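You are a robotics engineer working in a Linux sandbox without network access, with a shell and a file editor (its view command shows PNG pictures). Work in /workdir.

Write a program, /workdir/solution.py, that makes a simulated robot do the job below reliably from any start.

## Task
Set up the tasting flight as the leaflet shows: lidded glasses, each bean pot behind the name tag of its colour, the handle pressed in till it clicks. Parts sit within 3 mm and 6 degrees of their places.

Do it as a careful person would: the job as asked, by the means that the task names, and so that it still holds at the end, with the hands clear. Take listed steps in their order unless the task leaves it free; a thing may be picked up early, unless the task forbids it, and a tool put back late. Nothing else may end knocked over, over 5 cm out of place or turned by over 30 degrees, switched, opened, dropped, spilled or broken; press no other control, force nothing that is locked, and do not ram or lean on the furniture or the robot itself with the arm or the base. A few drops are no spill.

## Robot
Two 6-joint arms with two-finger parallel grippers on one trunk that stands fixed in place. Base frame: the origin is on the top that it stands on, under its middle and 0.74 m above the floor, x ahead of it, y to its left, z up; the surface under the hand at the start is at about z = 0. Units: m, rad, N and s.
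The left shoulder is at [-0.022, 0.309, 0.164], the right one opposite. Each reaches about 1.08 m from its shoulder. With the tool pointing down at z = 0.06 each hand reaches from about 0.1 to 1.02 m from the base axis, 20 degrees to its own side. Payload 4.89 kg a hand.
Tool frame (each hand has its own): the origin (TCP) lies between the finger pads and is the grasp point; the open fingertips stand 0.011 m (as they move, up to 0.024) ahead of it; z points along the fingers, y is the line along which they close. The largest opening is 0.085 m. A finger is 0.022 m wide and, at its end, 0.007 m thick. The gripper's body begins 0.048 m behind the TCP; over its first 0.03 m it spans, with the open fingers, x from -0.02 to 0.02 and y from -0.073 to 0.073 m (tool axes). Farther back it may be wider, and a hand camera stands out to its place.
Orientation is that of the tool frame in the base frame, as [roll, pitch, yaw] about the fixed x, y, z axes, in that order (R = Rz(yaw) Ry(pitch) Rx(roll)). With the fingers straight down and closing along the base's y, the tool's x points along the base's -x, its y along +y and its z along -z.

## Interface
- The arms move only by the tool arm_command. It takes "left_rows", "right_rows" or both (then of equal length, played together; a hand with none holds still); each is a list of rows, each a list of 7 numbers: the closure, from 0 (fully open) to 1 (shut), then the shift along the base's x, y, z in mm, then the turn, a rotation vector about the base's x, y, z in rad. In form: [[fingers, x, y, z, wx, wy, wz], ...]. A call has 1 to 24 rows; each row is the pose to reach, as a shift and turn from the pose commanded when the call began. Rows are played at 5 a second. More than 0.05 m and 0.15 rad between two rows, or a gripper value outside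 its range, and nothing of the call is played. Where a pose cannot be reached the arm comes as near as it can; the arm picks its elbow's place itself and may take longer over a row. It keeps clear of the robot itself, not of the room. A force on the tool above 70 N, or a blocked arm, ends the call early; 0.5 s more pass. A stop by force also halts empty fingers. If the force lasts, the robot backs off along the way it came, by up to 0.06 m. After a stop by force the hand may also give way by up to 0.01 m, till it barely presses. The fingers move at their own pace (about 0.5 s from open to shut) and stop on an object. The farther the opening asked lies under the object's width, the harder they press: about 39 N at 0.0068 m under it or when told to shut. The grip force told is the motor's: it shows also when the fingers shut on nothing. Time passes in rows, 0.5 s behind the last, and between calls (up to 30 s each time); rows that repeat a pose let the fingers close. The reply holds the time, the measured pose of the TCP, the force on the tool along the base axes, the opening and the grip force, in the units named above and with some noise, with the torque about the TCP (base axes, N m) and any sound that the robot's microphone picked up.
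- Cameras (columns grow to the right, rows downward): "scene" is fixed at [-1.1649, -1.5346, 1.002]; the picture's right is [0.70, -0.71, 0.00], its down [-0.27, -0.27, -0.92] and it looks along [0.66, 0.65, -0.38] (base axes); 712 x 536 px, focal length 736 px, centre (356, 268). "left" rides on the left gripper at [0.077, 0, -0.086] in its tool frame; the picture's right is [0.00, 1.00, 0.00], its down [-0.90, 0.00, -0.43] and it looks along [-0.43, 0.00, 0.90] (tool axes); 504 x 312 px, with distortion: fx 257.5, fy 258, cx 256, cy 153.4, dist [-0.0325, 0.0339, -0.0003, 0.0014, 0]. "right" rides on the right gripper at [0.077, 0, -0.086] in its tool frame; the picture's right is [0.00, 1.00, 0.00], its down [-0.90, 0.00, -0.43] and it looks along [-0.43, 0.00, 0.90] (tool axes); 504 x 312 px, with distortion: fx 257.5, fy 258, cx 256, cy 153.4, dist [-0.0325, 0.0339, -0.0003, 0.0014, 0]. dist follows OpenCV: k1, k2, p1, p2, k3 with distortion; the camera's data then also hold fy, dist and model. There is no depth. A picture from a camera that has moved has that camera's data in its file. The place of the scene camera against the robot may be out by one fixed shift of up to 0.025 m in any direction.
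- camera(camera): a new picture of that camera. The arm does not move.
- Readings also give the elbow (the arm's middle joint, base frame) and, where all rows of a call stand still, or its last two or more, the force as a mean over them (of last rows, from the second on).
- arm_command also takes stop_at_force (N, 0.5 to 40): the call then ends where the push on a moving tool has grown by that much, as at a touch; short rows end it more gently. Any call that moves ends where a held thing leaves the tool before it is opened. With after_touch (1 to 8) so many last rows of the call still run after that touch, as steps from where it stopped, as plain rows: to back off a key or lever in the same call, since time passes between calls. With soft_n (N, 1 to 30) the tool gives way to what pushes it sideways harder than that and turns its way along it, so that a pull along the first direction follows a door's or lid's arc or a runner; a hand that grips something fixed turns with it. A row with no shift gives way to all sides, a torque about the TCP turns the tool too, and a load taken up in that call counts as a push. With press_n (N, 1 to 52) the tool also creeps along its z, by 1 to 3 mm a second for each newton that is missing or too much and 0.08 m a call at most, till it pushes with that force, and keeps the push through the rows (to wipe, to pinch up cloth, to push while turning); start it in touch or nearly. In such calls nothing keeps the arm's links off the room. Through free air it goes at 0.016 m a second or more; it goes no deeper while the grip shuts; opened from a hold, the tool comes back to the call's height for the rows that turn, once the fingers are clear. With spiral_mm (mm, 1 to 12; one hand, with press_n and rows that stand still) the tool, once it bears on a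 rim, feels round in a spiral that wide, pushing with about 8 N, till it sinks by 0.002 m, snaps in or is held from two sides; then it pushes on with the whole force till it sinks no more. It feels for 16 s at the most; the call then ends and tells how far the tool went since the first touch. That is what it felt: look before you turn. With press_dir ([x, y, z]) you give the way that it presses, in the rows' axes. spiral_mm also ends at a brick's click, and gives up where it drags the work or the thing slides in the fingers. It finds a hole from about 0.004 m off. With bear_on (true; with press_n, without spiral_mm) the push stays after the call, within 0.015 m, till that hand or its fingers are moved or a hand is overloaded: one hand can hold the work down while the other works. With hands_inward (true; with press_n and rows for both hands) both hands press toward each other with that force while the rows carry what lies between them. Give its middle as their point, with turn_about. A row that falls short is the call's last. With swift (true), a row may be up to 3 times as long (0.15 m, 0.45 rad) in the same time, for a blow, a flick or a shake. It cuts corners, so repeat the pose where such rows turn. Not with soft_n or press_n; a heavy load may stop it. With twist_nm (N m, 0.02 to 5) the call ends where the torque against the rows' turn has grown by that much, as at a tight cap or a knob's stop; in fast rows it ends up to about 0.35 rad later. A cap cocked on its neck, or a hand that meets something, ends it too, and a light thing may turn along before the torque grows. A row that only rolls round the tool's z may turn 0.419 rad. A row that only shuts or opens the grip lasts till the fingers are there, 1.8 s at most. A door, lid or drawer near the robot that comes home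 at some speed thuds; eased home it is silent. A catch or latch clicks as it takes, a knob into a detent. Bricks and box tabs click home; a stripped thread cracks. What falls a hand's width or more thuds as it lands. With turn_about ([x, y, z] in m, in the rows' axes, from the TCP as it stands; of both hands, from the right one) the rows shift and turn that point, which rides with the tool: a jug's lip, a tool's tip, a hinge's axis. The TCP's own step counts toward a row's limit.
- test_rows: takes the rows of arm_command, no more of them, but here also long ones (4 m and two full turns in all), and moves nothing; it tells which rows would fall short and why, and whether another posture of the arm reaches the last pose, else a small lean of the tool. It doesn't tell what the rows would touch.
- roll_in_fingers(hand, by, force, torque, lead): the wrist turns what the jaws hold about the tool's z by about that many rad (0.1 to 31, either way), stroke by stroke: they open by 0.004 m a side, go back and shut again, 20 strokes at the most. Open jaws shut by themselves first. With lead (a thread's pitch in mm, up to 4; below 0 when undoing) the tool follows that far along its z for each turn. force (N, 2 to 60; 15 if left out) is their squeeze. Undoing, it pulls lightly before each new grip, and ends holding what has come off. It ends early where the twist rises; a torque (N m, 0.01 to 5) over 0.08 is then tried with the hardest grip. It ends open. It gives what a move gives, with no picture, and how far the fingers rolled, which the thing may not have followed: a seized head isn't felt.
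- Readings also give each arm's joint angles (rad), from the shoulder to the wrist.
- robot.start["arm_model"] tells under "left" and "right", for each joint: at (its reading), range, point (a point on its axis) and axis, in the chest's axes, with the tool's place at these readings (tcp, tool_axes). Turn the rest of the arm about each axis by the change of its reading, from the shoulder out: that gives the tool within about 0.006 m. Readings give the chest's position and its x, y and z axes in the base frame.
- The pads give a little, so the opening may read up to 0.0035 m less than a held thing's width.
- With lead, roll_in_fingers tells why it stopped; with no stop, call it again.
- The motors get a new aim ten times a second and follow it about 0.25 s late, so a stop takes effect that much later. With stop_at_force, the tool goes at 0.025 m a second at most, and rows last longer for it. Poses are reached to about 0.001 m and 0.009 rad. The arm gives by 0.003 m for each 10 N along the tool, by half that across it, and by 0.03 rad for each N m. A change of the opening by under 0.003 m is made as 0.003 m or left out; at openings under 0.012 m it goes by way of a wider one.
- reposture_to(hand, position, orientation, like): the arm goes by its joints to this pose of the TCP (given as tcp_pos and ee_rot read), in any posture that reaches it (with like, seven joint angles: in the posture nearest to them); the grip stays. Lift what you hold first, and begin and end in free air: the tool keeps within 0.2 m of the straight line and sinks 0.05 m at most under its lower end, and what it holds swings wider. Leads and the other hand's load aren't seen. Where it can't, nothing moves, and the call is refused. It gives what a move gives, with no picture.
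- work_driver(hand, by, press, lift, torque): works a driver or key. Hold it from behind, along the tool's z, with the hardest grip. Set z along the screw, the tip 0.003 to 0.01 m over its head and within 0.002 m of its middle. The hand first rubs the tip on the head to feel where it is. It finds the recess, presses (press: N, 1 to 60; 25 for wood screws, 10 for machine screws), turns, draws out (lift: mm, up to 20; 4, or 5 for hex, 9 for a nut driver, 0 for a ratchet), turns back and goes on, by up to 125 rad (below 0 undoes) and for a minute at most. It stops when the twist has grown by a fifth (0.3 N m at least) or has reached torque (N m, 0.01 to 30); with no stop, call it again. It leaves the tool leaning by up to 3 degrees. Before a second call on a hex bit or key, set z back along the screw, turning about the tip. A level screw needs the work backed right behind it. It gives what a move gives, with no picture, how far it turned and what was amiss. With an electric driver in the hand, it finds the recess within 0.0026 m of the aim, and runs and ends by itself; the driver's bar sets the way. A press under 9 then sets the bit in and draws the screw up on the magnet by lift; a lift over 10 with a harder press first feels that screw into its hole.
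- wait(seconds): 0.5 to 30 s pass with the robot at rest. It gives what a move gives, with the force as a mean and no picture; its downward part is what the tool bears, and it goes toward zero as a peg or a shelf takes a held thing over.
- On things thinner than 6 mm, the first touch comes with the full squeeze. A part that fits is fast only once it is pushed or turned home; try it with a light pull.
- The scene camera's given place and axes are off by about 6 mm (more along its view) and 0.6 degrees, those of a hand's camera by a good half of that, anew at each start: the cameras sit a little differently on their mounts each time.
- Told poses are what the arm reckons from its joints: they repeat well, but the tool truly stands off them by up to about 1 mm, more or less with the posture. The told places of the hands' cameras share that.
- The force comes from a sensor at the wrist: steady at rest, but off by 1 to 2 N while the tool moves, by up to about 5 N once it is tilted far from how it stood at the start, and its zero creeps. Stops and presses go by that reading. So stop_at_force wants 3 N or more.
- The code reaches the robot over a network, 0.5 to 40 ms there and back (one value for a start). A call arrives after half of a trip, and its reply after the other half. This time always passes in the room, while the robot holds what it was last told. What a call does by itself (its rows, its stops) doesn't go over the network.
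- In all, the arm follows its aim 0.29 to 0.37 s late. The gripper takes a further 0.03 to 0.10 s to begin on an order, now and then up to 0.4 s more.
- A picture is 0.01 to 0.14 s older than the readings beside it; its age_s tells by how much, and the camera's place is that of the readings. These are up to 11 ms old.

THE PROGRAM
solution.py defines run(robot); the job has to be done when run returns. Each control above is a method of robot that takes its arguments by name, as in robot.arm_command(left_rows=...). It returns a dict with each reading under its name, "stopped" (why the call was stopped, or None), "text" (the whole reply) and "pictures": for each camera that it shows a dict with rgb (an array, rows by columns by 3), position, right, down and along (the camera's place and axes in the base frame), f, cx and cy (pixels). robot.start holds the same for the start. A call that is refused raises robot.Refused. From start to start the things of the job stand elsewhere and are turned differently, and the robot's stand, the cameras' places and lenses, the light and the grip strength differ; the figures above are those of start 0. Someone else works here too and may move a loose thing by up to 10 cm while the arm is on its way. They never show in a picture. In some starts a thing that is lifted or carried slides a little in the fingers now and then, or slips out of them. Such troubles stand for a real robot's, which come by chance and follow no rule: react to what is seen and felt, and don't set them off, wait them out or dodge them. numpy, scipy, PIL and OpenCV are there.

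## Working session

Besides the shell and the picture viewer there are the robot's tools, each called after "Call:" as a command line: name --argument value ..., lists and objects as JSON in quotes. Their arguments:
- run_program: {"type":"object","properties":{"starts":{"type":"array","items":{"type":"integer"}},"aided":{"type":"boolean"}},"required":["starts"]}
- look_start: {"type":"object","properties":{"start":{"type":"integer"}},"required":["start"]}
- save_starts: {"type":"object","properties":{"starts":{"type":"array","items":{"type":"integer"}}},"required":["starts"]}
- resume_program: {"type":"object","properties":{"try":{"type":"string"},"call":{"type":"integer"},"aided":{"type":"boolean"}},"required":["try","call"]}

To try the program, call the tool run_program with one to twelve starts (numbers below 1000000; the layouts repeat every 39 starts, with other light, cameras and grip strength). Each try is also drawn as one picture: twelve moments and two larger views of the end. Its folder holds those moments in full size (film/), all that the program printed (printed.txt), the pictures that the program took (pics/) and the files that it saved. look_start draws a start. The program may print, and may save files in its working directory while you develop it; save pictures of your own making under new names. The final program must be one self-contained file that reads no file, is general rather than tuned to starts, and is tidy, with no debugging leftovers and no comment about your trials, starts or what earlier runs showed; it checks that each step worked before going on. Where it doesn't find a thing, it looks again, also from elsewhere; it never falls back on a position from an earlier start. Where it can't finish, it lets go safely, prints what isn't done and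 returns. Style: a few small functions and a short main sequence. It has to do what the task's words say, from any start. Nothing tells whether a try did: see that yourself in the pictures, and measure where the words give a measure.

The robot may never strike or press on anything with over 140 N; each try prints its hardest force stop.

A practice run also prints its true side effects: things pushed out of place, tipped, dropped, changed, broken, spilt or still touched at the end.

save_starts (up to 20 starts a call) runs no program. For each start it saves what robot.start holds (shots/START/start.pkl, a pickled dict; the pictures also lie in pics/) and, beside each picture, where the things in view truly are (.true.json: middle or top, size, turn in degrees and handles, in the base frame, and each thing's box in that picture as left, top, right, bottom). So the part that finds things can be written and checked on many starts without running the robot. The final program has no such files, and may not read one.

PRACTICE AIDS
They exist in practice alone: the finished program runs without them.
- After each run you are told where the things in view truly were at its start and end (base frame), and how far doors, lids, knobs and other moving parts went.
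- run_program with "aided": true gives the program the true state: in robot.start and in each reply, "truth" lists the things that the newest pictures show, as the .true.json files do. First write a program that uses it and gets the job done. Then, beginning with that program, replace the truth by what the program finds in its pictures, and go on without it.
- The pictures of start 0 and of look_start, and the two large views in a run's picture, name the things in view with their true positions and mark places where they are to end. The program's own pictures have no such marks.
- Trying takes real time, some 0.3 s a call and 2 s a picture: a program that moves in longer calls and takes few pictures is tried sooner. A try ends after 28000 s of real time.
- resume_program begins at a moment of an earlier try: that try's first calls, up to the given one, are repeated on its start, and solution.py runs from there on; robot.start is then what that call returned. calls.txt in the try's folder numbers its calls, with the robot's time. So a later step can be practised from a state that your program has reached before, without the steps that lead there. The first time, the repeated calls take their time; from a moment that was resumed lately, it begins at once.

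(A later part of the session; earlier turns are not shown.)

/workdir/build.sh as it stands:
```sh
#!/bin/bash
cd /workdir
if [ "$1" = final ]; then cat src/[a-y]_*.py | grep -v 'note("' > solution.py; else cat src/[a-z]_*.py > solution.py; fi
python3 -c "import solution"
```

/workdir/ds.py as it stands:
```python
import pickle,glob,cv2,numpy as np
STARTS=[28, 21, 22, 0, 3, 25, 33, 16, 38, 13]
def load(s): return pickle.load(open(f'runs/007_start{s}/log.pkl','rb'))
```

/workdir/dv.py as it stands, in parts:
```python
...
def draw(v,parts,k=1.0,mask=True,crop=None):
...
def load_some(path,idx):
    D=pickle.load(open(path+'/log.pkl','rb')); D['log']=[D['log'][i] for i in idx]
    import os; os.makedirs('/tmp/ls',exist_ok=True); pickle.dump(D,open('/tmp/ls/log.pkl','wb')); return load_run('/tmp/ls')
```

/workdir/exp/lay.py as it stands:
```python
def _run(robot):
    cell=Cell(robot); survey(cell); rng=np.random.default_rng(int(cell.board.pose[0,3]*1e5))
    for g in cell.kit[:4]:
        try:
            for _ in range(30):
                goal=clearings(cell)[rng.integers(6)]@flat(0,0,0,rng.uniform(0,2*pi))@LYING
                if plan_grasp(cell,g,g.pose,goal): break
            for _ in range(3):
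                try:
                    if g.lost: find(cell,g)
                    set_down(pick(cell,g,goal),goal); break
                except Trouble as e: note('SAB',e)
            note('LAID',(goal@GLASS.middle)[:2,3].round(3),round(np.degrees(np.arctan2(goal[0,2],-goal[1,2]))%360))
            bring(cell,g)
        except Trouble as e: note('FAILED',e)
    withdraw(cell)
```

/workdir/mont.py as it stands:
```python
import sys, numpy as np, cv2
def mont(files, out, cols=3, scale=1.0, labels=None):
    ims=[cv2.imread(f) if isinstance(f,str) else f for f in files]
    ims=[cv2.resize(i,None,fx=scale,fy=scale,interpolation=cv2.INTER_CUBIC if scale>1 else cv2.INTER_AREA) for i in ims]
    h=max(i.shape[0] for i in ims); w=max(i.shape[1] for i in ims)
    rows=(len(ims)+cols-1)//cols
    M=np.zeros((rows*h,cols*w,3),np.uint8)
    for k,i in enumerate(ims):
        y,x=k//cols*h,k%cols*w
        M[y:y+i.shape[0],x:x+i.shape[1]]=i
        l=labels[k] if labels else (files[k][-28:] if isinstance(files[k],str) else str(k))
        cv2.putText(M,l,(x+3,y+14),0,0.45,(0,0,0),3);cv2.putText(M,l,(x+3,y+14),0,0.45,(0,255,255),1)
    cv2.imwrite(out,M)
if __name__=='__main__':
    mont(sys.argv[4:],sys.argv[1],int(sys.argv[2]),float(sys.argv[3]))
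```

Call:
run_program --starts '[61,75,78,79,80,81,82,83,84,85,86,100]'

```text
start 61: the program ran to its end; ended at 720 s after 568 calls; force stops 0; side effects: none; picture: runs/032_start61/film.png
truly, at the start (base frame, m): flight board middle [0.17, 0.011, 0.011], turned -83.0 degrees; tasting glass middle [0.362, 0.177, 0.03], turned -95.0 degrees; aroma lid middle [0.39, 0.26, 0.014], turned -126.0 degrees; red bean pot middle [0.352, -0.193, 0.016], turned -120.0 degrees; red name tag middle [0.414, -0.319, 0.023], turned -87.0 degrees; tasting glass middle [0.158, 0.315, 0.03], turned -103.0 degrees; aroma lid middle [0.404, 0.402, 0.014], turned -78.0 degrees; orange bean pot middle [0.168, -0.251, 0.016], turned -28.0 degrees; orange name tag middle [0.47, -0.316, 0.023], turned -87.0 degrees; tasting glass middle [0.255, 0.277, 0.03], turned -93.0 degrees; aroma lid middle [0.496, 0.291, 0.014], turned 1.0 degrees; purple bean pot middle [0.336, -0.354, 0.016], turned -20.0 degrees; purple name tag middle [0.411, -0.255, 0.023], turned -87.0 degrees; tasting glass middle [0.332, 0.366, 0.03], turned -91.0 degrees; aroma lid middle [0.499, 0.366, 0.014], turned -89.0 degrees; green bean pot middle [0.326, -0.257, 0.016], turned 58.0 degrees
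truly, at the end (base frame, m): flight board middle [0.17, 0.011, 0.011], turned -83.0 degrees; tasting glass middle [0.211, -0.019, 0.042], turned -50.0 degrees; aroma lid middle [0.202, 0.05, 0.079], turned 166.0 degrees; red bean pot middle [0.14, 0.113, 0.029], turned -59.0 degrees; tasting glass middle [0.193, 0.12, 0.042], turned -149.0 degrees; aroma lid middle [0.211, -0.019, 0.079], turned -169.0 degrees; orange bean pot middle [0.149, 0.043, 0.029], turned -125.0 degrees; tasting glass middle [0.202, 0.051, 0.042], turned -85.0 degrees; aroma lid middle [0.193, 0.12, 0.079], turned 1.0 degrees; purple bean pot middle [0.158, -0.026, 0.029], turned -178.0 degrees; purple name tag middle [0.121, -0.03, 0.03], turned -83.0 degrees; tasting glass middle [0.219, -0.088, 0.042], turned -174.0 degrees; aroma lid middle [0.219, -0.089, 0.079], turned -171.0 degrees; green bean pot middle [0.167, -0.095, 0.029], turned 64.0 degrees; green name tag middle [0.13, -0.099, 0.03], turned -83.0 degrees; carry handle middle [0.206, 0.016, 0.087], turned 97.0 degrees
[695 p119] PRESSED snap [ 0.5434 -0.2088 -2.5833] [-7.9, -9.8, 51.2]
The tasting flight is set up.
left 0 real 1263 cpu 54 sim 719.5

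start 75: the program ran to its end; ended at 712 s after 551 calls; force stops 0; side effects: none; picture: runs/032_start75/film.png
truly, at the start (base frame, m): flight board middle [0.271, 0.098, 0.011], turned -121.0 degrees; tasting glass middle [0.318, 0.344, 0.03], turned -121.0 degrees; aroma lid middle [0.483, 0.3, 0.014], turned 166.0 degrees; red bean pot middle [0.34, -0.143, 0.016], turned -94.0 degrees; red name tag middle [0.394, -0.265, 0.023], turned -96.0 degrees; tasting glass middle [0.22, 0.398, 0.03], turned -115.0 degrees; aroma lid middle [0.463, 0.445, 0.014], turned -113.0 degrees; orange bean pot middle [0.204, -0.143, 0.016], turned -90.0 degrees; orange name tag middle [0.449, -0.271, 0.023], turned -96.0 degrees; tasting glass middle [0.409, 0.339, 0.03], turned -100.0 degrees; aroma lid middle [0.573, 0.199, 0.014], turned -105.0 degrees; purple bean pot middle [0.261, -0.144, 0.016], turned -5.0 degrees; purple name tag middle [0.401, -0.202, 0.023], turned -96.0 degrees; tasting glass middle [0.368, 0.454, 0.03], turned -79.0 degrees; aroma lid middle [0.565, 0.294, 0.014], turned 149.0 degrees; green bean pot middle [0.239, -0.254, 0.016], turned 73.0 degrees
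truly, at the end (base frame, m): flight board middle [0.271, 0.098, 0.011], turned -121.0 degrees; tasting glass middle [0.32, 0.109, 0.042], turned -100.0 degrees; aroma lid middle [0.248, -0.011, 0.079], turned 105.0 degrees; red bean pot middle [0.31, 0.197, 0.029], turned -88.0 degrees; red name tag middle [0.279, 0.216, 0.03], turned -121.0 degrees; tasting glass middle [0.356, 0.17, 0.042], turned -131.0 degrees; aroma lid middle [0.284, 0.049, 0.079], turned 111.0 degrees; orange bean pot middle [0.274, 0.137, 0.029], turned -132.0 degrees; orange name tag middle [0.243, 0.156, 0.03], turned -121.0 degrees; tasting glass middle [0.248, -0.01, 0.042], turned 147.0 degrees; aroma lid middle [0.356, 0.17, 0.079], turned 90.0 degrees; purple bean pot middle [0.238, 0.077, 0.029], turned 9.0 degrees; purple name tag middle [0.207, 0.096, 0.03], turned -121.0 degrees; tasting glass middle [0.284, 0.05, 0.042], turned 145.0 degrees; aroma lid middle [0.32, 0.11, 0.079], turned -168.0 degrees; green bean pot middle [0.202, 0.016, 0.029], turned 112.0 degrees
[687 p120] PRESSED snap [ 0.2786 -0.486  -0.8833] [-6.6, -10.3, 52.5]
The tasting flight is set up.
left 0 real 1250 cpu 55 sim 712.4

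start 78: the program ran to its end; ended at 1103 s after 783 calls; force stops 0; side effects: none; picture: runs/032_start78/film.png
truly, at the start (base frame, m): flight board middle [0.265, -0.008, 0.011], turned -85.0 degrees; tasting glass middle [0.051, 0.136, 0.03], turned -73.0 degrees; aroma lid middle [0.323, 0.249, 0.014], turned -71.0 degrees; red bean pot middle [0.314, -0.233, 0.016], turned 20.0 degrees; red name tag middle [0.397, -0.296, 0.023], turned -79.0 degrees; tasting glass middle [0.118, 0.209, 0.03], turned -98.0 degrees; aroma lid middle [0.211, 0.334, 0.014], turned -63.0 degrees; orange bean pot middle [0.159, -0.183, 0.016], turned -51.0 degrees; orange name tag middle [0.452, -0.286, 0.023], turned -79.0 degrees; tasting glass middle [0.123, 0.287, 0.03], turned -64.0 degrees; aroma lid middle [0.384, 0.299, 0.014], turned -79.0 degrees; purple bean pot middle [0.342, -0.353, 0.016], turned 13.0 degrees; purple name tag middle [0.385, -0.233, 0.023], turned -79.0 degrees; tasting glass middle [0.239, 0.232, 0.03], turned -67.0 degrees; aroma lid middle [0.352, 0.407, 0.014], turned -84.0 degrees; green bean pot middle [0.132, -0.251, 0.016], turned 64.0 degrees
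truly, at the end (base frame, m): flight board middle [0.264, -0.012, 0.011], turned -85.0 degrees; tasting glass middle [0.31, -0.113, 0.042], turned -75.0 degrees; aroma lid middle [0.302, -0.043, 0.079], turned 134.0 degrees; red bean pot middle [0.237, 0.092, 0.029], turned 39.0 degrees; red name tag middle [0.201, 0.089, 0.03], turned -85.0 degrees; tasting glass middle [0.291, 0.096, 0.042], turned -123.0 degrees; aroma lid middle [0.29, 0.097, 0.079], turned -125.0 degrees; orange bean pot middle [0.244, 0.022, 0.029], turned 39.0 degrees; orange name tag middle [0.208, 0.019, 0.03], turned -85.0 degrees; tasting glass middle [0.297, 0.027, 0.042], turned -88.0 degrees; aroma lid middle [0.297, 0.028, 0.079], turned -165.0 degrees; purple bean pot middle [0.25, -0.048, 0.029], turned 12.0 degrees; purple name tag middle [0.214, -0.051, 0.03], turned -85.0 degrees; tasting glass middle [0.303, -0.043, 0.042], turned -42.0 degrees; aroma lid middle [0.31, -0.112, 0.079], turned -166.0 degrees; green bean pot middle [0.257, -0.117, 0.029], turned 153.0 degrees
[421 p59] TROUBLE lid the lid slipped out of the fingers
[655 p95] SLID red tag 4.98
[766 p112] TROUBLE green tag the green tag slipped out of the fingers
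[789 p118] STAND [0.58 0.01 0.  ] True 3.98
[844 p118] TROUBLE green tag the left hand did not arrive: stopped in row 1 (left hand): the force on the tool changed by as much as was asked; the co
[888 p124] STAND [ 0.59 -0.06  0.  ] True 3.71
[912 p124] TROUBLE green tag the green tag slipped out of the fingers
[936 p130] STAND [0.56 0.01 0.  ] True 2.87
[1078 p148] PRESSED snap [-0.0413 -0.2895 -2.0833] [-9.7, 10.4, 50.8]
The tasting flight is set up.
left 0 real 1910 cpu 90 sim 1103.0

start 79: the program ran to its end; ended at 758 s after 580 calls; force stops 0; side effects: none; picture: runs/032_start79/film.png
truly, at the start (base frame, m): flight board middle [0.262, 0.096, 0.011], turned -84.0 degrees; tasting glass middle [0.249, 0.382, 0.03], turned -89.0 degrees; aroma lid middle [0.396, 0.354, 0.014], turned -111.0 degrees; red bean pot middle [0.255, -0.146, 0.016], turned -92.0 degrees; red name tag middle [0.319, -0.214, 0.023], turned -96.0 degrees; tasting glass middle [0.243, 0.464, 0.03], turned -110.0 degrees; aroma lid middle [0.423, 0.486, 0.014], turned -106.0 degrees; orange bean pot middle [0.097, -0.077, 0.016], turned -33.0 degrees; orange name tag middle [0.375, -0.22, 0.023], turned -96.0 degrees; tasting glass middle [0.32, 0.378, 0.03], turned -100.0 degrees; aroma lid middle [0.534, 0.365, 0.014], turned -98.0 degrees; purple bean pot middle [0.159, -0.134, 0.016], turned -29.0 degrees; purple name tag middle [0.326, -0.151, 0.023], turned -96.0 degrees; tasting glass middle [0.341, 0.492, 0.03], turned -82.0 degrees; aroma lid middle [0.536, 0.467, 0.014], turned -81.0 degrees; green bean pot middle [0.246, -0.262, 0.016], turned 72.0 degrees
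truly, at the end (base frame, m): flight board middle [0.261, 0.094, 0.011], turned -84.0 degrees; tasting glass middle [0.294, 0.133, 0.042], turned -145.0 degrees; aroma lid middle [0.286, 0.202, 0.079], turned -151.0 degrees; red bean pot middle [0.233, 0.196, 0.029], turned -53.0 degrees; red name tag middle [0.197, 0.192, 0.03], turned -84.0 degrees; tasting glass middle [0.286, 0.203, 0.042], turned -172.0 degrees; aroma lid middle [0.293, 0.133, 0.079], turned 149.0 degrees; orange bean pot middle [0.241, 0.128, 0.029], turned -163.0 degrees; orange name tag middle [0.204, 0.123, 0.03], turned -84.0 degrees; tasting glass middle [0.301, 0.064, 0.042], turned 176.0 degrees; aroma lid middle [0.308, -0.006, 0.079], turned -151.0 degrees; purple bean pot middle [0.248, 0.058, 0.029], turned -5.0 degrees; purple name tag middle [0.212, 0.054, 0.03], turned -84.0 degrees; tasting glass middle [0.308, -0.006, 0.042], turned -165.0 degrees; aroma lid middle [0.301, 0.063, 0.079], turned -180.0 degrees; green bean pot middle [0.255, -0.012, 0.029], turned 93.0 degrees
[238 p40] TROUBLE lid the lid is not where it was
[500 p88] SLID green pot 2.59
[730 p125] PRESSED snap [ 0.0323  0.3262 -2.0833] [-6.9, -9.7, 53.5]
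The tasting flight is set up.
left 0 real 1362 cpu 56 sim 757.8

start 80: the program ran to its end; ended at 807 s after 597 calls; force stops 0; side effects: none; picture: runs/032_start80/film.png
truly, at the start (base frame, m): flight board middle [0.231, 0.023, 0.011], turned 81.0 degrees; tasting glass middle [0.168, 0.284, 0.03], turned -107.0 degrees; aroma lid middle [0.394, 0.186, 0.014], turned -125.0 degrees; red bean pot middle [0.348, -0.121, 0.016], turned -66.0 degrees; red name tag middle [0.339, -0.302, 0.023], turned -98.0 degrees; tasting glass middle [0.183, 0.369, 0.03], turned -79.0 degrees; aroma lid middle [0.428, 0.274, 0.014], turned -116.0 degrees; orange bean pot middle [0.075, -0.136, 0.016], turned -49.0 degrees; orange name tag middle [0.395, -0.309, 0.023], turned -98.0 degrees; tasting glass middle [0.308, 0.304, 0.03], turned -91.0 degrees; aroma lid middle [0.524, 0.273, 0.014], turned -107.0 degrees; purple bean pot middle [0.186, -0.199, 0.016], turned 12.0 degrees; purple name tag middle [0.348, -0.238, 0.023], turned -98.0 degrees; tasting glass middle [0.276, 0.4, 0.03], turned -118.0 degrees; aroma lid middle [0.453, 0.373, 0.014], turned -111.0 degrees; green bean pot middle [0.127, -0.25, 0.016], turned 27.0 degrees
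truly, at the end (base frame, m): flight board middle [0.227, 0.025, 0.011], turned 80.0 degrees; tasting glass middle [0.21, 0.134, 0.042], turned -133.0 degrees; aroma lid middle [0.211, 0.135, 0.079], turned 157.0 degrees; red bean pot middle [0.226, -0.081, 0.029], turned -43.0 degrees; red name tag middle [0.262, -0.088, 0.03], turned 80.0 degrees; tasting glass middle [0.174, -0.072, 0.042], turned -88.0 degrees; aroma lid middle [0.197, 0.066, 0.079], turned 174.0 degrees; orange bean pot middle [0.238, -0.013, 0.029], turned -42.0 degrees; orange name tag middle [0.275, -0.019, 0.03], turned 80.0 degrees; tasting glass middle [0.198, 0.065, 0.042], turned -177.0 degrees; aroma lid middle [0.186, -0.003, 0.079], turned 160.0 degrees; purple bean pot middle [0.25, 0.057, 0.029], turned -65.0 degrees; purple name tag middle [0.287, 0.05, 0.03], turned 80.0 degrees; tasting glass middle [0.186, -0.003, 0.042], turned 172.0 degrees; aroma lid middle [0.174, -0.073, 0.079], turned 171.0 degrees; green bean pot middle [0.263, 0.125, 0.029], turned 91.0 degrees
[241 p36] SLID glass 3.27
[504 p84] SLID green pot 3.55
[625 p100] TROUBLE purple tag the purple tag slipped out of the fingers
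[782 p123] PRESSED snap [-0.3374  0.0384 -1.8833] [-6.3, -10.9, 53.2]
The tasting flight is set up.
left 0 real 1402 cpu 56 sim 807.0

start 81: the program ran to its end; ended at 713 s after 559 calls; force stops 0; side effects: none; picture: runs/032_start81/film.png
truly, at the start (base frame, m): flight board middle [0.206, -0.171, 0.011], turned -8.0 degrees; tasting glass middle [0.123, 0.059, 0.03], turned -109.0 degrees; aroma lid middle [0.392, 0.12, 0.014], turned -96.0 degrees; red bean pot middle [0.338, -0.332, 0.016], turned -79.0 degrees; red name tag middle [0.411, -0.456, 0.023], turned -85.0 degrees; aroma lid middle [0.327, 0.215, 0.014], turned -90.0 degrees; orange bean pot middle [0.32, -0.402, 0.016], turned -8.0 degrees; orange name tag middle [0.467, -0.451, 0.023], turned -85.0 degrees; tasting glass middle [0.234, -0.014, 0.03], turned -77.0 degrees; aroma lid middle [0.461, 0.138, 0.014], turned -85.0 degrees; purple bean pot middle [0.345, -0.467, 0.016], turned 40.0 degrees; purple name tag middle [0.406, -0.392, 0.023], turned -85.0 degrees; tasting glass middle [0.223, 0.174, 0.03], turned -76.0 degrees; aroma lid middle [0.439, 0.227, 0.014], turned -75.0 degrees; green name tag middle [0.462, -0.387, 0.023], turned -85.0 degrees; carry handle middle [0.446, -0.12, 0.085], turned -85.0 degrees
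truly, at the end (base frame, m): flight board middle [0.206, -0.174, 0.011], turned -9.0 degrees; tasting glass middle [0.108, -0.122, 0.042], turned -117.0 degrees; aroma lid middle [0.315, -0.155, 0.079], turned -119.0 degrees; red bean pot middle [0.1, -0.175, 0.029], turned -121.0 degrees; red name tag middle [0.094, -0.211, 0.03], turned -9.0 degrees; tasting glass middle [0.246, -0.144, 0.042], turned -171.0 degrees; aroma lid middle [0.177, -0.133, 0.079], turned -144.0 degrees; orange bean pot middle [0.169, -0.186, 0.029], turned 160.0 degrees; orange name tag middle [0.164, -0.223, 0.03], turned -9.0 degrees; tasting glass middle [0.177, -0.133, 0.042], turned -49.0 degrees; aroma lid middle [0.108, -0.123, 0.079], turned -63.0 degrees; purple bean pot middle [0.238, -0.197, 0.029], turned 115.0 degrees; purple name tag middle [0.233, -0.233, 0.03], turned -9.0 degrees; tasting glass middle [0.315, -0.155, 0.042], turned -130.0 degrees; aroma lid middle [0.246, -0.144, 0.079], turned -84.0 degrees; green bean pot middle [0.307, -0.208, 0.029], turned 24.0 degrees
[393 p68] TROUBLE orange pot the left hand did not arrive: the way is out of reach
[684 p118] PRESSED snap [ 0.2591 -0.0452 -1.6833] [-7.6, -7.2, 51.1]
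The tasting flight is set up.
left 0 real 1311 cpu 55 sim 712.9

start 82: the program ran to its end; ended at 810 s after 597 calls; force stops 0; side effects: none; picture: runs/032_start82/film.png
truly, at the start (base frame, m): flight board middle [0.285, 0.066, 0.011], turned -115.0 degrees; tasting glass middle [0.137, 0.255, 0.03], turned -100.0 degrees; aroma lid middle [0.428, 0.309, 0.014], turned -103.0 degrees; red bean pot middle [0.26, -0.19, 0.016], turned 154.0 degrees; red name tag middle [0.325, -0.269, 0.023], turned -100.0 degrees; tasting glass middle [0.18, 0.357, 0.03], turned -64.0 degrees; aroma lid middle [0.445, 0.442, 0.014], turned -102.0 degrees; orange bean pot middle [0.184, -0.16, 0.016], turned -74.0 degrees; orange name tag middle [0.38, -0.279, 0.023], turned -100.0 degrees; tasting glass middle [0.34, 0.334, 0.03], turned -90.0 degrees; aroma lid middle [0.496, 0.276, 0.014], turned -111.0 degrees; purple bean pot middle [0.233, -0.272, 0.016], turned -25.0 degrees; purple name tag middle [0.337, -0.206, 0.023], turned -100.0 degrees; tasting glass middle [0.317, 0.46, 0.03], turned -61.0 degrees; aroma lid middle [0.513, 0.418, 0.014], turned -87.0 degrees; green bean pot middle [0.087, -0.109, 0.016], turned -93.0 degrees
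truly, at the end (base frame, m): flight board middle [0.285, 0.066, 0.011], turned -115.0 degrees; tasting glass middle [0.302, 0.018, 0.042], turned -126.0 degrees; aroma lid middle [0.332, 0.082, 0.079], turned 156.0 degrees; red bean pot middle [0.314, 0.168, 0.029], turned -177.0 degrees; red name tag middle [0.281, 0.184, 0.03], turned -115.0 degrees; tasting glass middle [0.362, 0.145, 0.042], turned -150.0 degrees; aroma lid middle [0.302, 0.018, 0.079], turned 166.0 degrees; orange bean pot middle [0.284, 0.104, 0.029], turned -22.0 degrees; tasting glass middle [0.332, 0.081, 0.042], turned 161.0 degrees; aroma lid middle [0.362, 0.145, 0.079], turned -68.0 degrees; purple bean pot middle [0.254, 0.041, 0.029], turned 9.0 degrees; tasting glass middle [0.272, -0.045, 0.042], turned 156.0 degrees; aroma lid middle [0.273, -0.045, 0.079], turned -172.0 degrees; green bean pot middle [0.224, -0.022, 0.029], turned 1.0 degrees; carry handle middle [0.317, 0.05, 0.087], turned 65.0 degrees
[269 p33] TROUBLE glass the glass is not where it was
[508 p76] SLID orange pot 2.68
[784 p122] PRESSED snap [-0.2988 -0.101  -1.5833] [-7.8, -8.6, 52.4]
The tasting flight is set up.
left 0 real 1348 cpu 57 sim 810.0

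start 83: the program ran to its end; ended at 765 s after 578 calls; force stops 0; side effects: none; picture: runs/032_start83/film.png
truly, at the start (base frame, m): flight board middle [0.289, 0.153, 0.011], turned -92.0 degrees; tasting glass middle [0.134, 0.276, 0.03], turned -79.0 degrees; aroma lid middle [0.409, 0.394, 0.014], turned 23.0 degrees; red bean pot middle [0.335, -0.071, 0.016], turned -84.0 degrees; red name tag middle [0.445, -0.182, 0.023], turned -84.0 degrees; tasting glass middle [0.239, 0.448, 0.03], turned -91.0 degrees; aroma lid middle [0.401, 0.513, 0.014], turned 13.0 degrees; orange bean pot middle [0.165, -0.1, 0.016], turned 1.0 degrees; orange name tag middle [0.501, -0.176, 0.023], turned -84.0 degrees; tasting glass middle [0.331, 0.411, 0.03], turned -92.0 degrees; aroma lid middle [0.494, 0.419, 0.014], turned -90.0 degrees; purple bean pot middle [0.345, -0.142, 0.016], turned 105.0 degrees; purple name tag middle [0.438, -0.119, 0.023], turned -84.0 degrees; tasting glass middle [0.331, 0.489, 0.03], turned -77.0 degrees; aroma lid middle [0.48, 0.516, 0.014], turned -97.0 degrees; green bean pot middle [0.267, -0.237, 0.016], turned 62.0 degrees
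truly, at the end (base frame, m): flight board middle [0.289, 0.153, 0.011], turned -92.0 degrees; tasting glass middle [0.327, 0.186, 0.042], turned -88.0 degrees; aroma lid middle [0.326, 0.187, 0.079], turned -114.0 degrees; red bean pot middle [0.276, 0.259, 0.029], turned -13.0 degrees; red name tag middle [0.239, 0.26, 0.03], turned -92.0 degrees; tasting glass middle [0.33, 0.257, 0.042], turned -93.0 degrees; aroma lid middle [0.324, 0.117, 0.079], turned -87.0 degrees; orange bean pot middle [0.273, 0.189, 0.029], turned 81.0 degrees; orange name tag middle [0.237, 0.19, 0.03], turned -92.0 degrees; tasting glass middle [0.324, 0.116, 0.042], turned -116.0 degrees; aroma lid middle [0.329, 0.257, 0.079], turned -114.0 degrees; purple bean pot middle [0.271, 0.119, 0.029], turned 146.0 degrees; purple name tag middle [0.233, 0.12, 0.03], turned -92.0 degrees; tasting glass middle [0.322, 0.047, 0.042], turned 168.0 degrees; aroma lid middle [0.322, 0.047, 0.079], turned 170.0 degrees; green bean pot middle [0.268, 0.049, 0.029], turned 124.0 degrees
[366 p58] TROUBLE lid the lid is not where it was
[736 p123] PRESSED snap [ 0.1046 -0.048  -1.6833] [-7.1, -10.4, 53.7]
The tasting flight is set up.
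left 0 real 1280 cpu 55 sim 765.3

start 84: the program ran to its end; ended at 806 s after 595 calls; force stops 0; side effects: none; picture: runs/032_start84/film.png
truly, at the start (base frame, m): flight board middle [0.253, -0.014, 0.011], turned -75.0 degrees; tasting glass middle [0.196, 0.22, 0.03], turned -89.0 degrees; aroma lid middle [0.409, 0.26, 0.014], turned -84.0 degrees; red bean pot middle [0.291, -0.244, 0.016], turned -92.0 degrees; red name tag middle [0.415, -0.334, 0.023], turned -88.0 degrees; tasting glass middle [0.16, 0.33, 0.03], turned -104.0 degrees; aroma lid middle [0.353, 0.347, 0.014], turned -79.0 degrees; orange bean pot middle [0.21, -0.248, 0.016], turned 12.0 degrees; orange name tag middle [0.471, -0.332, 0.023], turned -88.0 degrees; tasting glass middle [0.323, 0.261, 0.03], turned -59.0 degrees; aroma lid middle [0.503, 0.263, 0.014], turned -91.0 degrees; purple bean pot middle [0.331, -0.359, 0.016], turned 29.0 degrees; purple name tag middle [0.413, -0.27, 0.023], turned -88.0 degrees; tasting glass middle [0.244, 0.33, 0.03], turned -96.0 degrees; aroma lid middle [0.447, 0.378, 0.014], turned -118.0 degrees; green bean pot middle [0.147, -0.285, 0.016], turned 31.0 degrees
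truly, at the end (base frame, m): flight board middle [0.253, -0.014, 0.011], turned -75.0 degrees; tasting glass middle [0.297, -0.039, 0.042], turned -104.0 degrees; aroma lid middle [0.297, -0.039, 0.079], turned -130.0 degrees; red bean pot middle [0.211, 0.083, 0.029], turned -22.0 degrees; red name tag middle [0.175, 0.074, 0.03], turned -76.0 degrees; tasting glass middle [0.261, 0.096, 0.042], turned 165.0 degrees; aroma lid middle [0.314, -0.107, 0.079], turned -154.0 degrees; orange bean pot middle [0.228, 0.015, 0.029], turned 138.0 degrees; orange name tag middle [0.193, 0.006, 0.03], turned -75.0 degrees; tasting glass middle [0.279, 0.029, 0.042], turned -120.0 degrees; aroma lid middle [0.279, 0.029, 0.079], turned -159.0 degrees; purple bean pot middle [0.245, -0.053, 0.029], turned 60.0 degrees; purple name tag middle [0.21, -0.062, 0.03], turned -75.0 degrees; tasting glass middle [0.315, -0.107, 0.042], turned -74.0 degrees; aroma lid middle [0.262, 0.097, 0.079], turned -171.0 degrees; green bean pot middle [0.263, -0.12, 0.029], turned 142.0 degrees
[778 p119] PRESSED snap [ 0.7441 -0.7058 -1.7833] [-8.0, -9.4, 52.4]
The tasting flight is set up.
left 0 real 1375 cpu 53 sim 805.8

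start 85: the program ran to its end; ended at 754 s after 582 calls; force stops 0; side effects: none; picture: runs/032_start85/film.png
truly, at the start (base frame, m): flight board middle [0.314, -0.032, 0.011], turned -91.0 degrees; tasting glass middle [0.17, 0.21, 0.03], turned -71.0 degrees; aroma lid middle [0.374, 0.229, 0.014], turned 15.0 degrees; red bean pot middle [0.353, -0.295, 0.016], turned -85.0 degrees; red name tag middle [0.449, -0.356, 0.023], turned -81.0 degrees; tasting glass middle [0.093, 0.153, 0.03], turned -94.0 degrees; aroma lid middle [0.27, 0.313, 0.014], turned -89.0 degrees; orange bean pot middle [0.202, -0.332, 0.016], turned -21.0 degrees; orange name tag middle [0.504, -0.347, 0.023], turned -81.0 degrees; tasting glass middle [0.26, 0.21, 0.03], turned -104.0 degrees; aroma lid middle [0.47, 0.214, 0.014], turned -90.0 degrees; purple bean pot middle [0.281, -0.285, 0.016], turned 25.0 degrees; purple name tag middle [0.438, -0.293, 0.023], turned -81.0 degrees; tasting glass middle [0.157, 0.3, 0.03], turned -120.0 degrees; aroma lid middle [0.366, 0.341, 0.014], turned -50.0 degrees; green bean pot middle [0.35, -0.348, 0.016], turned -177.0 degrees
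truly, at the end (base frame, m): flight board middle [0.314, -0.032, 0.011], turned -91.0 degrees; aroma lid middle [0.348, -0.137, 0.079], turned -39.0 degrees; red bean pot middle [0.299, 0.073, 0.029], turned -148.0 degrees; orange bean pot middle [0.298, 0.003, 0.029], turned 121.0 degrees; tasting glass middle [0.348, -0.138, 0.042], turned -98.0 degrees; purple bean pot middle [0.296, -0.067, 0.029], turned 116.0 degrees; aroma lid middle [0.349, -0.067, 0.079], turned -141.0 degrees; green bean pot middle [0.294, -0.137, 0.029], turned -153.0 degrees; green name tag middle [0.258, -0.135, 0.03], turned -91.0 degrees; carry handle middle [0.35, -0.033, 0.087], turned 89.0 degrees
[146 p21] TROUBLE glass the right hand did not arrive: stopped in row 7 (right hand): the force on the tool changed by as much as was asked; the comma
[150 p22] TROUBLE glass the glass is not where it was
[730 p124] PRESSED snap [ 0.7889 -0.3101 -2.0833] [-9.8, -8.0, 52.4]
The tasting flight is set up.
left 0 real 1328 cpu 58 sim 753.8

start 86: the program ran to its end; ended at 940 s after 677 calls; force stops 0; side effects: none; picture: runs/032_start86/film.png
truly, at the start (base frame, m): flight board middle [0.255, 0.069, 0.011], turned 51.0 degrees; tasting glass middle [0.299, 0.297, 0.03], turned -95.0 degrees; aroma lid middle [0.468, 0.287, 0.014], turned -8.0 degrees; red bean pot middle [0.297, -0.206, 0.016], turned 70.0 degrees; red name tag middle [0.347, -0.304, 0.023], turned -100.0 degrees; tasting glass middle [0.28, 0.42, 0.03], turned -97.0 degrees; aroma lid middle [0.448, 0.41, 0.014], turned 8.0 degrees; orange name tag middle [0.402, -0.313, 0.023], turned -100.0 degrees; tasting glass middle [0.396, 0.283, 0.03], turned -99.0 degrees; aroma lid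 middle [0.549, 0.247, 0.014], turned -128.0 degrees; purple bean pot middle [0.231, -0.169, 0.016], turned 3.0 degrees; purple name tag middle [0.357, -0.241, 0.023], turned -100.0 degrees; tasting glass middle [0.348, 0.387, 0.03], turned -97.0 degrees; aroma lid middle [0.55, 0.406, 0.014], turned -70.0 degrees; green bean pot middle [0.277, -0.264, 0.016], turned -154.0 degrees; green name tag middle [0.412, -0.25, 0.023], turned -100.0 degrees
truly, at the end (base frame, m): flight board middle [0.252, 0.068, 0.011], turned 51.0 degrees; tasting glass middle [0.29, 0.172, 0.042], turned -127.0 degrees; aroma lid middle [0.29, 0.172, 0.079], turned -1.0 degrees; red bean pot middle [0.2, -0.025, 0.029], turned 9.0 degrees; red name tag middle [0.228, -0.048, 0.03], turned 51.0 degrees; tasting glass middle [0.159, 0.009, 0.042], turned -128.0 degrees; aroma lid middle [0.158, 0.009, 0.079], turned -53.0 degrees; orange bean pot middle [0.243, 0.03, 0.029], turned -4.0 degrees; orange name tag middle [0.272, 0.006, 0.03], turned -129.0 degrees; tasting glass middle [0.246, 0.118, 0.042], turned -64.0 degrees; aroma lid middle [0.202, 0.063, 0.079], turned 104.0 degrees; purple bean pot middle [0.287, 0.084, 0.029], turned 19.0 degrees; purple name tag middle [0.316, 0.061, 0.03], turned 51.0 degrees; tasting glass middle [0.203, 0.064, 0.042], turned 106.0 degrees; aroma lid middle [0.246, 0.118, 0.079], turned -41.0 degrees; green bean pot middle [0.332, 0.138, 0.029], turned -156.0 degrees
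[141 p23] SLID glass 11.6
[188 p30] SLID glass 3.44
[454 p82] TROUBLE green pot the green pot is not where it was
[572 p99] TROUBLE orange tag the orange tag slipped out of the fingers
[597 p105] STAND [ 0.32   -0.08    0.0035] False 5.37
[678 p111] STAND [ 0.56 -0.01  0.  ] True 2.42
[910 p140] PRESSED snap [ 0.1717  0.2625 -1.7833] [-5.6, -10.7, 53.2]
The tasting flight is set up.
left 0 real 1621 cpu 91 sim 939.9

start 100: the program ran to its end; ended at 809 s after 603 calls; force stops 0; side effects: none; picture: runs/032_start100/film.png
truly, at the start (base frame, m): flight board middle [0.17, 0.011, 0.011], turned -83.0 degrees; tasting glass middle [0.362, 0.177, 0.03], turned -95.0 degrees; aroma lid middle [0.39, 0.26, 0.014], turned -126.0 degrees; red bean pot middle [0.352, -0.193, 0.016], turned -120.0 degrees; red name tag middle [0.414, -0.319, 0.023], turned -87.0 degrees; tasting glass middle [0.158, 0.315, 0.03], turned -103.0 degrees; aroma lid middle [0.404, 0.402, 0.014], turned -78.0 degrees; orange bean pot middle [0.168, -0.251, 0.016], turned -28.0 degrees; orange name tag middle [0.47, -0.316, 0.023], turned -87.0 degrees; tasting glass middle [0.255, 0.277, 0.03], turned -93.0 degrees; aroma lid middle [0.496, 0.291, 0.014], turned 1.0 degrees; purple bean pot middle [0.336, -0.354, 0.016], turned -20.0 degrees; purple name tag middle [0.411, -0.255, 0.023], turned -87.0 degrees; tasting glass middle [0.332, 0.366, 0.03], turned -91.0 degrees; aroma lid middle [0.499, 0.366, 0.014], turned -89.0 degrees; green bean pot middle [0.326, -0.257, 0.016], turned 58.0 degrees
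truly, at the end (base frame, m): flight board middle [0.17, 0.011, 0.011], turned -83.0 degrees; tasting glass middle [0.201, 0.05, 0.042], turned -179.0 degrees; aroma lid middle [0.201, 0.051, 0.079], turned 171.0 degrees; red bean pot middle [0.139, 0.113, 0.029], turned -61.0 degrees; tasting glass middle [0.21, -0.018, 0.042], turned -140.0 degrees; aroma lid middle [0.21, -0.018, 0.079], turned -169.0 degrees; orange bean pot middle [0.148, 0.044, 0.029], turned -137.0 degrees; tasting glass middle [0.192, 0.12, 0.042], turned -129.0 degrees; aroma lid middle [0.192, 0.12, 0.079], turned -22.0 degrees; purple bean pot middle [0.157, -0.025, 0.029], turned -140.0 degrees; tasting glass middle [0.219, -0.088, 0.042], turned -172.0 degrees; aroma lid middle [0.219, -0.088, 0.079], turned -171.0 degrees; green bean pot middle [0.166, -0.095, 0.029], turned 65.0 degrees; green name tag middle [0.13, -0.099, 0.03], turned -83.0 degrees
[111 p17] SLID glass 26.6
[492 p77] TROUBLE purple pot the purple pot slipped out of the fingers
[784 p124] PRESSED snap [ 0.5272  0.4966 -2.0833] [-6.3, -6.0, 52.8]
The tasting flight is set up.
left 0 real 1486 cpu 58 sim 808.7
```

```bash
cd /workdir; ls runs/032_start78 runs/032_start78/film; sed -n '/766 p112/,/p135/p' runs/032_start78/notes.txt | cut -c1-230; sed -n '/p20\]/,/p26\]/p' runs/032_start85/notes.txt | cut -c1-200
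```

```text
runs/032_start78:
calls.txt
film
film.png
log.pkl
notes.txt
pics
printed.txt
solution.py

runs/032_start78/film:
00_0s.png
01_43s.png
02_98s.png
03_129s.png
04_184s.png
05_262s.png
06_364s.png
07_520s.png
08_724s.png
09_851s.png
10_993s.png
11_1103s.png
[766 p112] TROUBLE green tag the green tag slipped out of the fingers
[778 p115] fallen 0.964 0.967 [ 0.3722 -0.2052  0.0161] [-0.0072 -0.9994  0.0336] 1.87
[778 p115] search green tag 0.964 [ 0.3722 -0.2052  0.016 ] [(0.0), (0.0), (0.0), (0.0), (0.49), (0.96)]
[789 p118] fallen 0.96 0.96 [ 0.3723 -0.2051  0.0162] [-0.0015 -0.9995  0.0314] 1.87
[789 p118] STAND [0.58 0.01 0.  ] True 3.98
[828 p118] shut 0.0439 [-0.4267  0.0451 -0.1382] [ 0.0006  0.0023 -0.0027]
[844 p118] TROUBLE green tag the left hand did not arrive: stopped in row 1 (left hand): the force on the tool changed by as much as was asked; the commanded pose now lies on the row's line, as far along as the tool got
[863 p118] down [-0.4  0.   0.1] [-0.0012 -0.0045 -0.009 ] [ 0.3663 -0.2068  0.0381 -2.846  -0.668 ]
[878 p121] fallen 0.956 0.962 [ 0.3712 -0.205   0.0165] [ 0.0303 -0.9989 -0.0346] 1.86
[878 p121] search green tag 0.956 [ 0.3713 -0.205   0.016 ] [(0.0), 0.0, 0.0, (0.0), (0.56), (0.96)]
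[888 p124] fallen 0.958 0.957 [ 0.3713 -0.205   0.0161] [ 0.0211 -0.9994 -0.0267] 1.86
[888 p124] STAND [ 0.59 -0.06  0.  ] True 3.71
[905 p124] shut 0.0439 [ 0.1246  0.299  -0.0382] [-0.0009  0.0018  0.0033]
[912 p124] TROUBLE green tag the green tag slipped out of the fingers
[925 p127] fallen 0.943 0.955 [0.1831 0.2347 0.0021] [-0.0501 -0.9982 -0.0332] 2.16
[925 p127] search green tag 0.943 [0.1832 0.2346 0.002 ] [0.0, (0.0), (0.0), (0.0), (0.29), (0.94)]
[936 p130] fallen 0.936 0.951 [0.1832 0.2345 0.0027] [-0.0327 -0.9992 -0.0251] 2.16
[936 p130] STAND [0.56 0.01 0.  ] True 2.87
[953 p130] shut 0.0439 [-0.2849 -0.0093  0.1064] [-0.0054 -0.0024 -0.0016]
[970 p130] down [-0.2    -0.1006  0.6204] [-0.0032 -0.0003 -0.0029] [ 0.56    0.0313  0.0415 -1.5708  0.7508]
[984 p133] search green tag 0.942 [0.5591 0.0097 0.02  ] [0.0, (0.0), (0.0), (0.0), (0.0), (0.94)]
[989 p134] confirm green tag 0.926 [-0.5385  0.2927] 0.00182 [ 0.559   0.0092  0.1252 -0.003  -0.002 ]
[994 p135] confirm green tag 0.797 [0.4352 0.0789] -0.00913 [ 0.5585  0.0103  0.0474 -0.004   0.004 ]
[120 p20] board 0.953 [-0.0845  0.0328] 0.000514
[120 p20] check glass 0.971 [-0.3707  0.2282]
[143 p21] confirm glass 0.895 [-0.3992 -0.4983] 0 [ 0.1587  0.2993  0.1247 -1.3125 -0.15  ]
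[146 p21] TROUBLE glass the right hand did not arrive: stopped in row 7 (right hand): the force on the tool changed by as much as was asked; the commanded pose now lies on the row's line, as far along
[150 p22] confirm glass 0 [0. 0.] 0 [ 0.1587  0.2996  0.1246 -0.9202 -0.152 ]
[150 p22] TROUBLE glass the glass is not where it was
[164 p25] tipped 0.286 0.252 10 2.8013642 [0.1105 0.267  0.    ]
[164 p25] search glass 0.88 [0.1108 0.2689 0.03  ] [(0.29), (0.32), (0.32), (0.33), (0.46), (0.88)]
[171 p26] confirm glass 0.893 [-1.0281  0.2177] 0 [ 0.1107  0.2689  0.1241 -1.311   0.    ]
```

```bash
cd /workdir && cat > t74.py <<'E'
from dv import *
V=load_some('runs/032_start85',[20,21,25])
cv2.imwrite('v/a74.png',np.hstack([draw(v,[],1,mask=False) for v in V]))
D=pickle.load(open('runs/032_start85/log.pkl','rb'))
for n,k,r in D['calls']:
    if n in (20,21): 
        h='right' if 'right_rows' in k else 'left'
        print(n,h,len(k[h+'_rows']),r['time'],r[h+'_tcp_pos'],r[h+'_ft_force'],r[h+'_wrist_torque'],r[h+'_grip_width'],str(r['stopped'])[:30],r.get('heard'))
D=pickle.load(open('runs/032_start78/log.pkl','rb'))
for n,k,r in D['calls']:
    if n in (118,124): 
        h='right' if 'right_rows' in k else 'left'
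        print(n,h,len(k[h+'_rows']),r['time'],r[h+'_tcp_pos'],r[h+'_ft_force'],r[h+'_grip_width'],str(r['stopped'])[:30],r.get('heard'))
E
python3 t74.py | cut -c1-170
```

```text
20 left 22 126.4 [0.3324, 0.5469, 0.3163] [0.3, 0.3, 0.2] [-0.04, 0.04, 0.01] 0.0595 None None
20 left 18 130.7 [-0.1098, 0.9745, 0.3302] [-0.1, 0.8, 0.3] [-0.11, -0.01, 0.01] 0.0595 None None
20 right 22 136.0 [0.3599, -0.4293, 0.3219] [0.1, -0.5, -1.1] [0.07, 0.01, 0.0] 0.0198 None None
20 right 5 137.7 [0.3277, -0.286, 0.3205] [0.4, -0.7, -0.9] [0.08, 0.05, -0.01] 0.0198 None None
20 right 19 142.6 [0.1587, 0.2993, 0.1247] [0.1, -0.5, 0.0] [0.08, 0.0, 0.0] 0.0723 None None
21 right 9 145.6 [0.1589, 0.2988, 0.0761] [-0.4, 0.1, 0.9] [-0.01, 0.03, -0.02] 0.0723 stopped in row 7 (right hand): None
21 right 5 147.3 [0.1588, 0.2986, 0.1561] [-0.2, -0.2, -1.0] [0.04, -0.03, 0.01] 0.0723 None None
21 right 5 150.2 [0.1587, 0.2996, 0.1246] [0.0, -0.3, 0.2] [0.03, -0.01, 0.01] 0.0723 None None
118 right 22 802.8 [0.3369, -0.5365, 0.3144] [-1.0, 0.2, 0.2] 0.02 None None
118 right 22 808.0 [-0.024, -0.8287, 0.3298] [-1.1, 0.1, 0.4] 0.02 None None
118 right 5 809.7 [-0.1092, -0.9748, 0.3304] [-0.8, 0.2, -0.1] 0.02 None None
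118 left 22 814.7 [0.3594, 0.4291, 0.3229] [-0.9, 1.0, -0.4] 0.0445 None None
118 left 5 816.4 [0.3286, 0.2867, 0.3196] [-1.1, 0.6, -0.7] 0.0445 None None
118 left 22 821.5 [0.3674, -0.207, 0.1184] [0.0, -0.6, -1.6] 0.0645 None None
118 left 9 825.4 [0.3664, -0.2067, 0.04] [0.1, -0.6, -1.1] 0.0645 None None
118 left 2 826.5 [0.3664, -0.2067, 0.0382] [0.0, -0.6, -1.1] 0.0645 None None
118 left 4 828.1 [0.3663, -0.2068, 0.0381] [0.2, -0.5, -0.9] 0.0439 None None
118 left 2 830.0 [0.3665, -0.2073, 0.068] [-0.2, -0.4, -1.9] 0.0439 None None
118 left 3 831.2 [0.3665, -0.2072, 0.1182] [-0.2, -0.5, -1.6] 0.0439 None None
118 left 22 837.4 [0.1784, 0.1423, 0.2258] [-0.1, 1.0, -0.8] 0.0439 None None
118 left 22 842.4 [0.5793, 0.0324, 0.1062] [-1.8, 0.5, 3.1] 0.0439 None None
118 left 3 844.0 [0.5795, 0.0327, 0.0928] [-0.4, 1.3, 0.9] 0.0439 stopped in row 1 (left hand):  None
118 left 5 845.6 [0.5794, 0.0323, 0.1733] [-1.2, 0.8, 0.5] 0.0439 None None
118 left 22 850.9 [0.1809, 0.1653, 0.2178] [-0.2, 0.4, -1.7] 0.0439 None None
118 left 20 855.5 [0.3661, -0.2065, 0.1179] [0.0, -0.3, -1.2] 0.0439 None None
118 left 3 858.4 [0.3662, -0.2067, 0.0688] [0.0, -0.5, -0.9] 0.0439 None None
118 left 24 863.1 [0.3659, -0.2068, 0.0382] [-0.1, -0.5, -0.2] 0.0439 stopped in row 21 (left hand): None
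118 left 4 864.7 [0.3659, -0.2068, 0.0382] [0.0, -0.3, -1.0] 0.0559 None None
118 left 5 866.4 [0.3661, -0.2068, 0.1183] [-0.3, -0.3, -1.5] 0.0559 None None
118 left 11 869.3 [0.3383, -0.1339, 0.2199] [-0.8, 0.7, -0.8] 0.02 None None
124 left 10 898.5 [0.3656, -0.2063, 0.1175] [-0.3, -0.4, -1.2] 0.0645 None None
124 left 9 902.5 [0.3654, -0.2066, 0.041] [0.2, -0.7, -1.3] 0.0645 None None
124 left 2 903.5 [0.3656, -0.2066, 0.0382] [0.5, -0.4, -0.8] 0.0645 None None
124 left 4 905.1 [0.3659, -0.2064, 0.0382] [-0.1, -0.3, -0.9] 0.0439 None None
124 left 2 907.0 [0.3657, -0.2065, 0.0679] [-0.4, -1.0, -2.0] 0.0439 None None
124 left 3 908.3 [0.3659, -0.2068, 0.1182] [-0.4, -0.7, -1.8] 0.0439 None None
124 left 22 912.0 [0.1944, 0.1637, 0.2251] [-0.3, -1.0, -1.2] 0.0 stopped in row 15 (left hand): thud
124 left 1 913.0 [0.1946, 0.1636, 0.2403] [-0.3, -0.3, -1.8] 0.0 None None
124 left 13 916.3 [0.2522, 0.1519, 0.2201] [-0.7, 0.9, -0.4] 0.02 None None
```

View /workdir/v/a74.png

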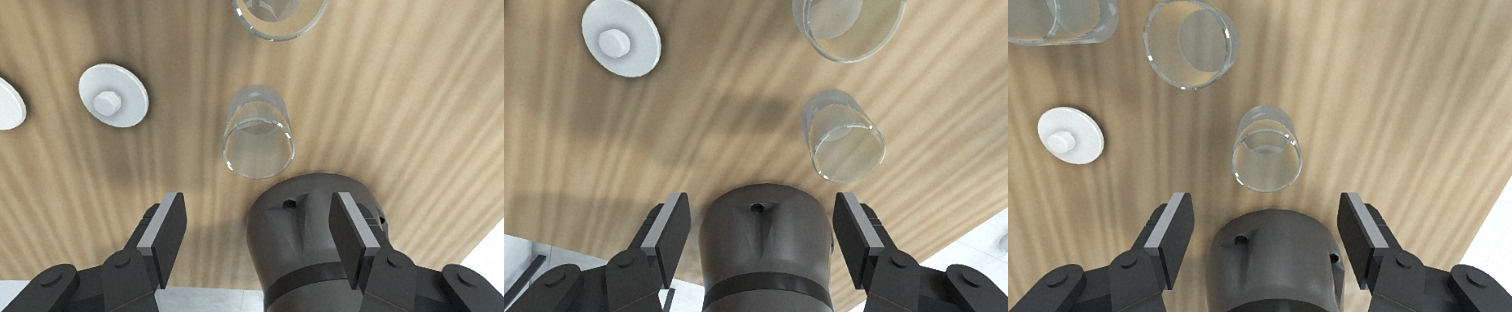

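```bash
cd /workdir && cp -r src old/src_c10 && ./build.sh final && wc solution.py && (python3 -m pyflakes solution.py || true); grep -n "note\|print(" solution.py; awk 'length>130' solution.py | wc -l; python3 - <<'E'
import ast,re
s=open('solution.py').read(); t=ast.parse(s)
names=[n.id for n in ast.walk(t) if isinstance(n,ast.Name) and isinstance(n.ctx,ast.Load)]+[n.attr for n in ast.walk(t) if isinstance(n,ast.Attribute) and isinstance(n.ctx,ast.Load)]
for n in ast.walk(t):
    if isinstance(n,(ast.FunctionDef,ast.ClassDef)) and n.name not in names: print('unused def',n.name)
    if isinstance(n,ast.Name) and isinstance(n.ctx,ast.Store) and n.id not in names: print('unused',n.id,n.lineno)
for f in ast.walk(t):
    if isinstance(f,ast.FunctionDef):
        ld={n.id for n in ast.walk(f) if isinstance(n,ast.Name) and isinstance(n.ctx,ast.Load)}
        st={n.id for n in ast.walk(f) if isinstance(n,ast.Name) and isinstance(n.ctx,ast.Store)}|{a.arg for a in f.args.args}
        if st-ld-{'_','self'}: print(f.name,st-ld-{'_','self'})
        if f.end_lineno-f.lineno>24: print('long',f.name,f.end_lineno-f.lineno)
E
cat > t75.py <<'E'
import json,glob,cv2,numpy as np
T=[]
for s in range(39):
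    f=glob.glob(f'shots/{s}/pics/*scene.true.json')+glob.glob(f'shots/{s}/*scene*.true.json')
    if not f: continue
    J=json.load(open(f[0])); J=J if isinstance(J,list) else next(v for v in J.values() if isinstance(v,list))
    L=[t for t in J if 'leaflet' in t['name']]
    if not L: print(s,'none'); continue
    k=next(k for k in L[0] if 'box' in k); l,t,r,b=map(int,L[0][k]); im=cv2.imread(f[0].replace('.true.json','.png'))[max(t,0):b,max(l,0):r]
    T.append(cv2.resize(im,(230,180)))
print(len(T)); T+=[T[0]*0]*(-len(T)%7)
cv2.imwrite('v/a75.png',np.vstack([np.hstack(T[i:i+7]) for i in range(0,len(T),7)]))
E
python3 t75.py
```

```text
 1226  7582 59119 solution.py
1223:        print("The tasting flight is set up.")
1225:        print(f"Stopped: {trouble}. Not in place:", ", ".join(str(part) for part in cell.kit if not part.seated))
3
unused def __str__
unused def __init__
unused def __init__
unused def __init__
unused _ 842
unused _ 1161
unused _ 1197
unused _ 215
unused _ 491
unused _ 912
unused _ 912
unused _ 912
unused _ 989
unused _ 1025
unused _ 1060
unused _ 847
unused _ 310
unused _ 827
long adjust 30
long pick 29
peck_in {'handle'}
0 none
1 none
2 none
3 none
4 none
5 none
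6 none
7 none
8 none
9 none
10 none
11 none
12 none
13 none
14 none
15 none
16 none
17 none
18 none
19 none
20 none
21 none
22 none
23 none
24 none
25 none
26 none
28 none
29 none
30 none
31 none
32 none
33 none
34 none
35 none
36 none
37 none
38 none
1
python3.13: No module named pyflakes
```

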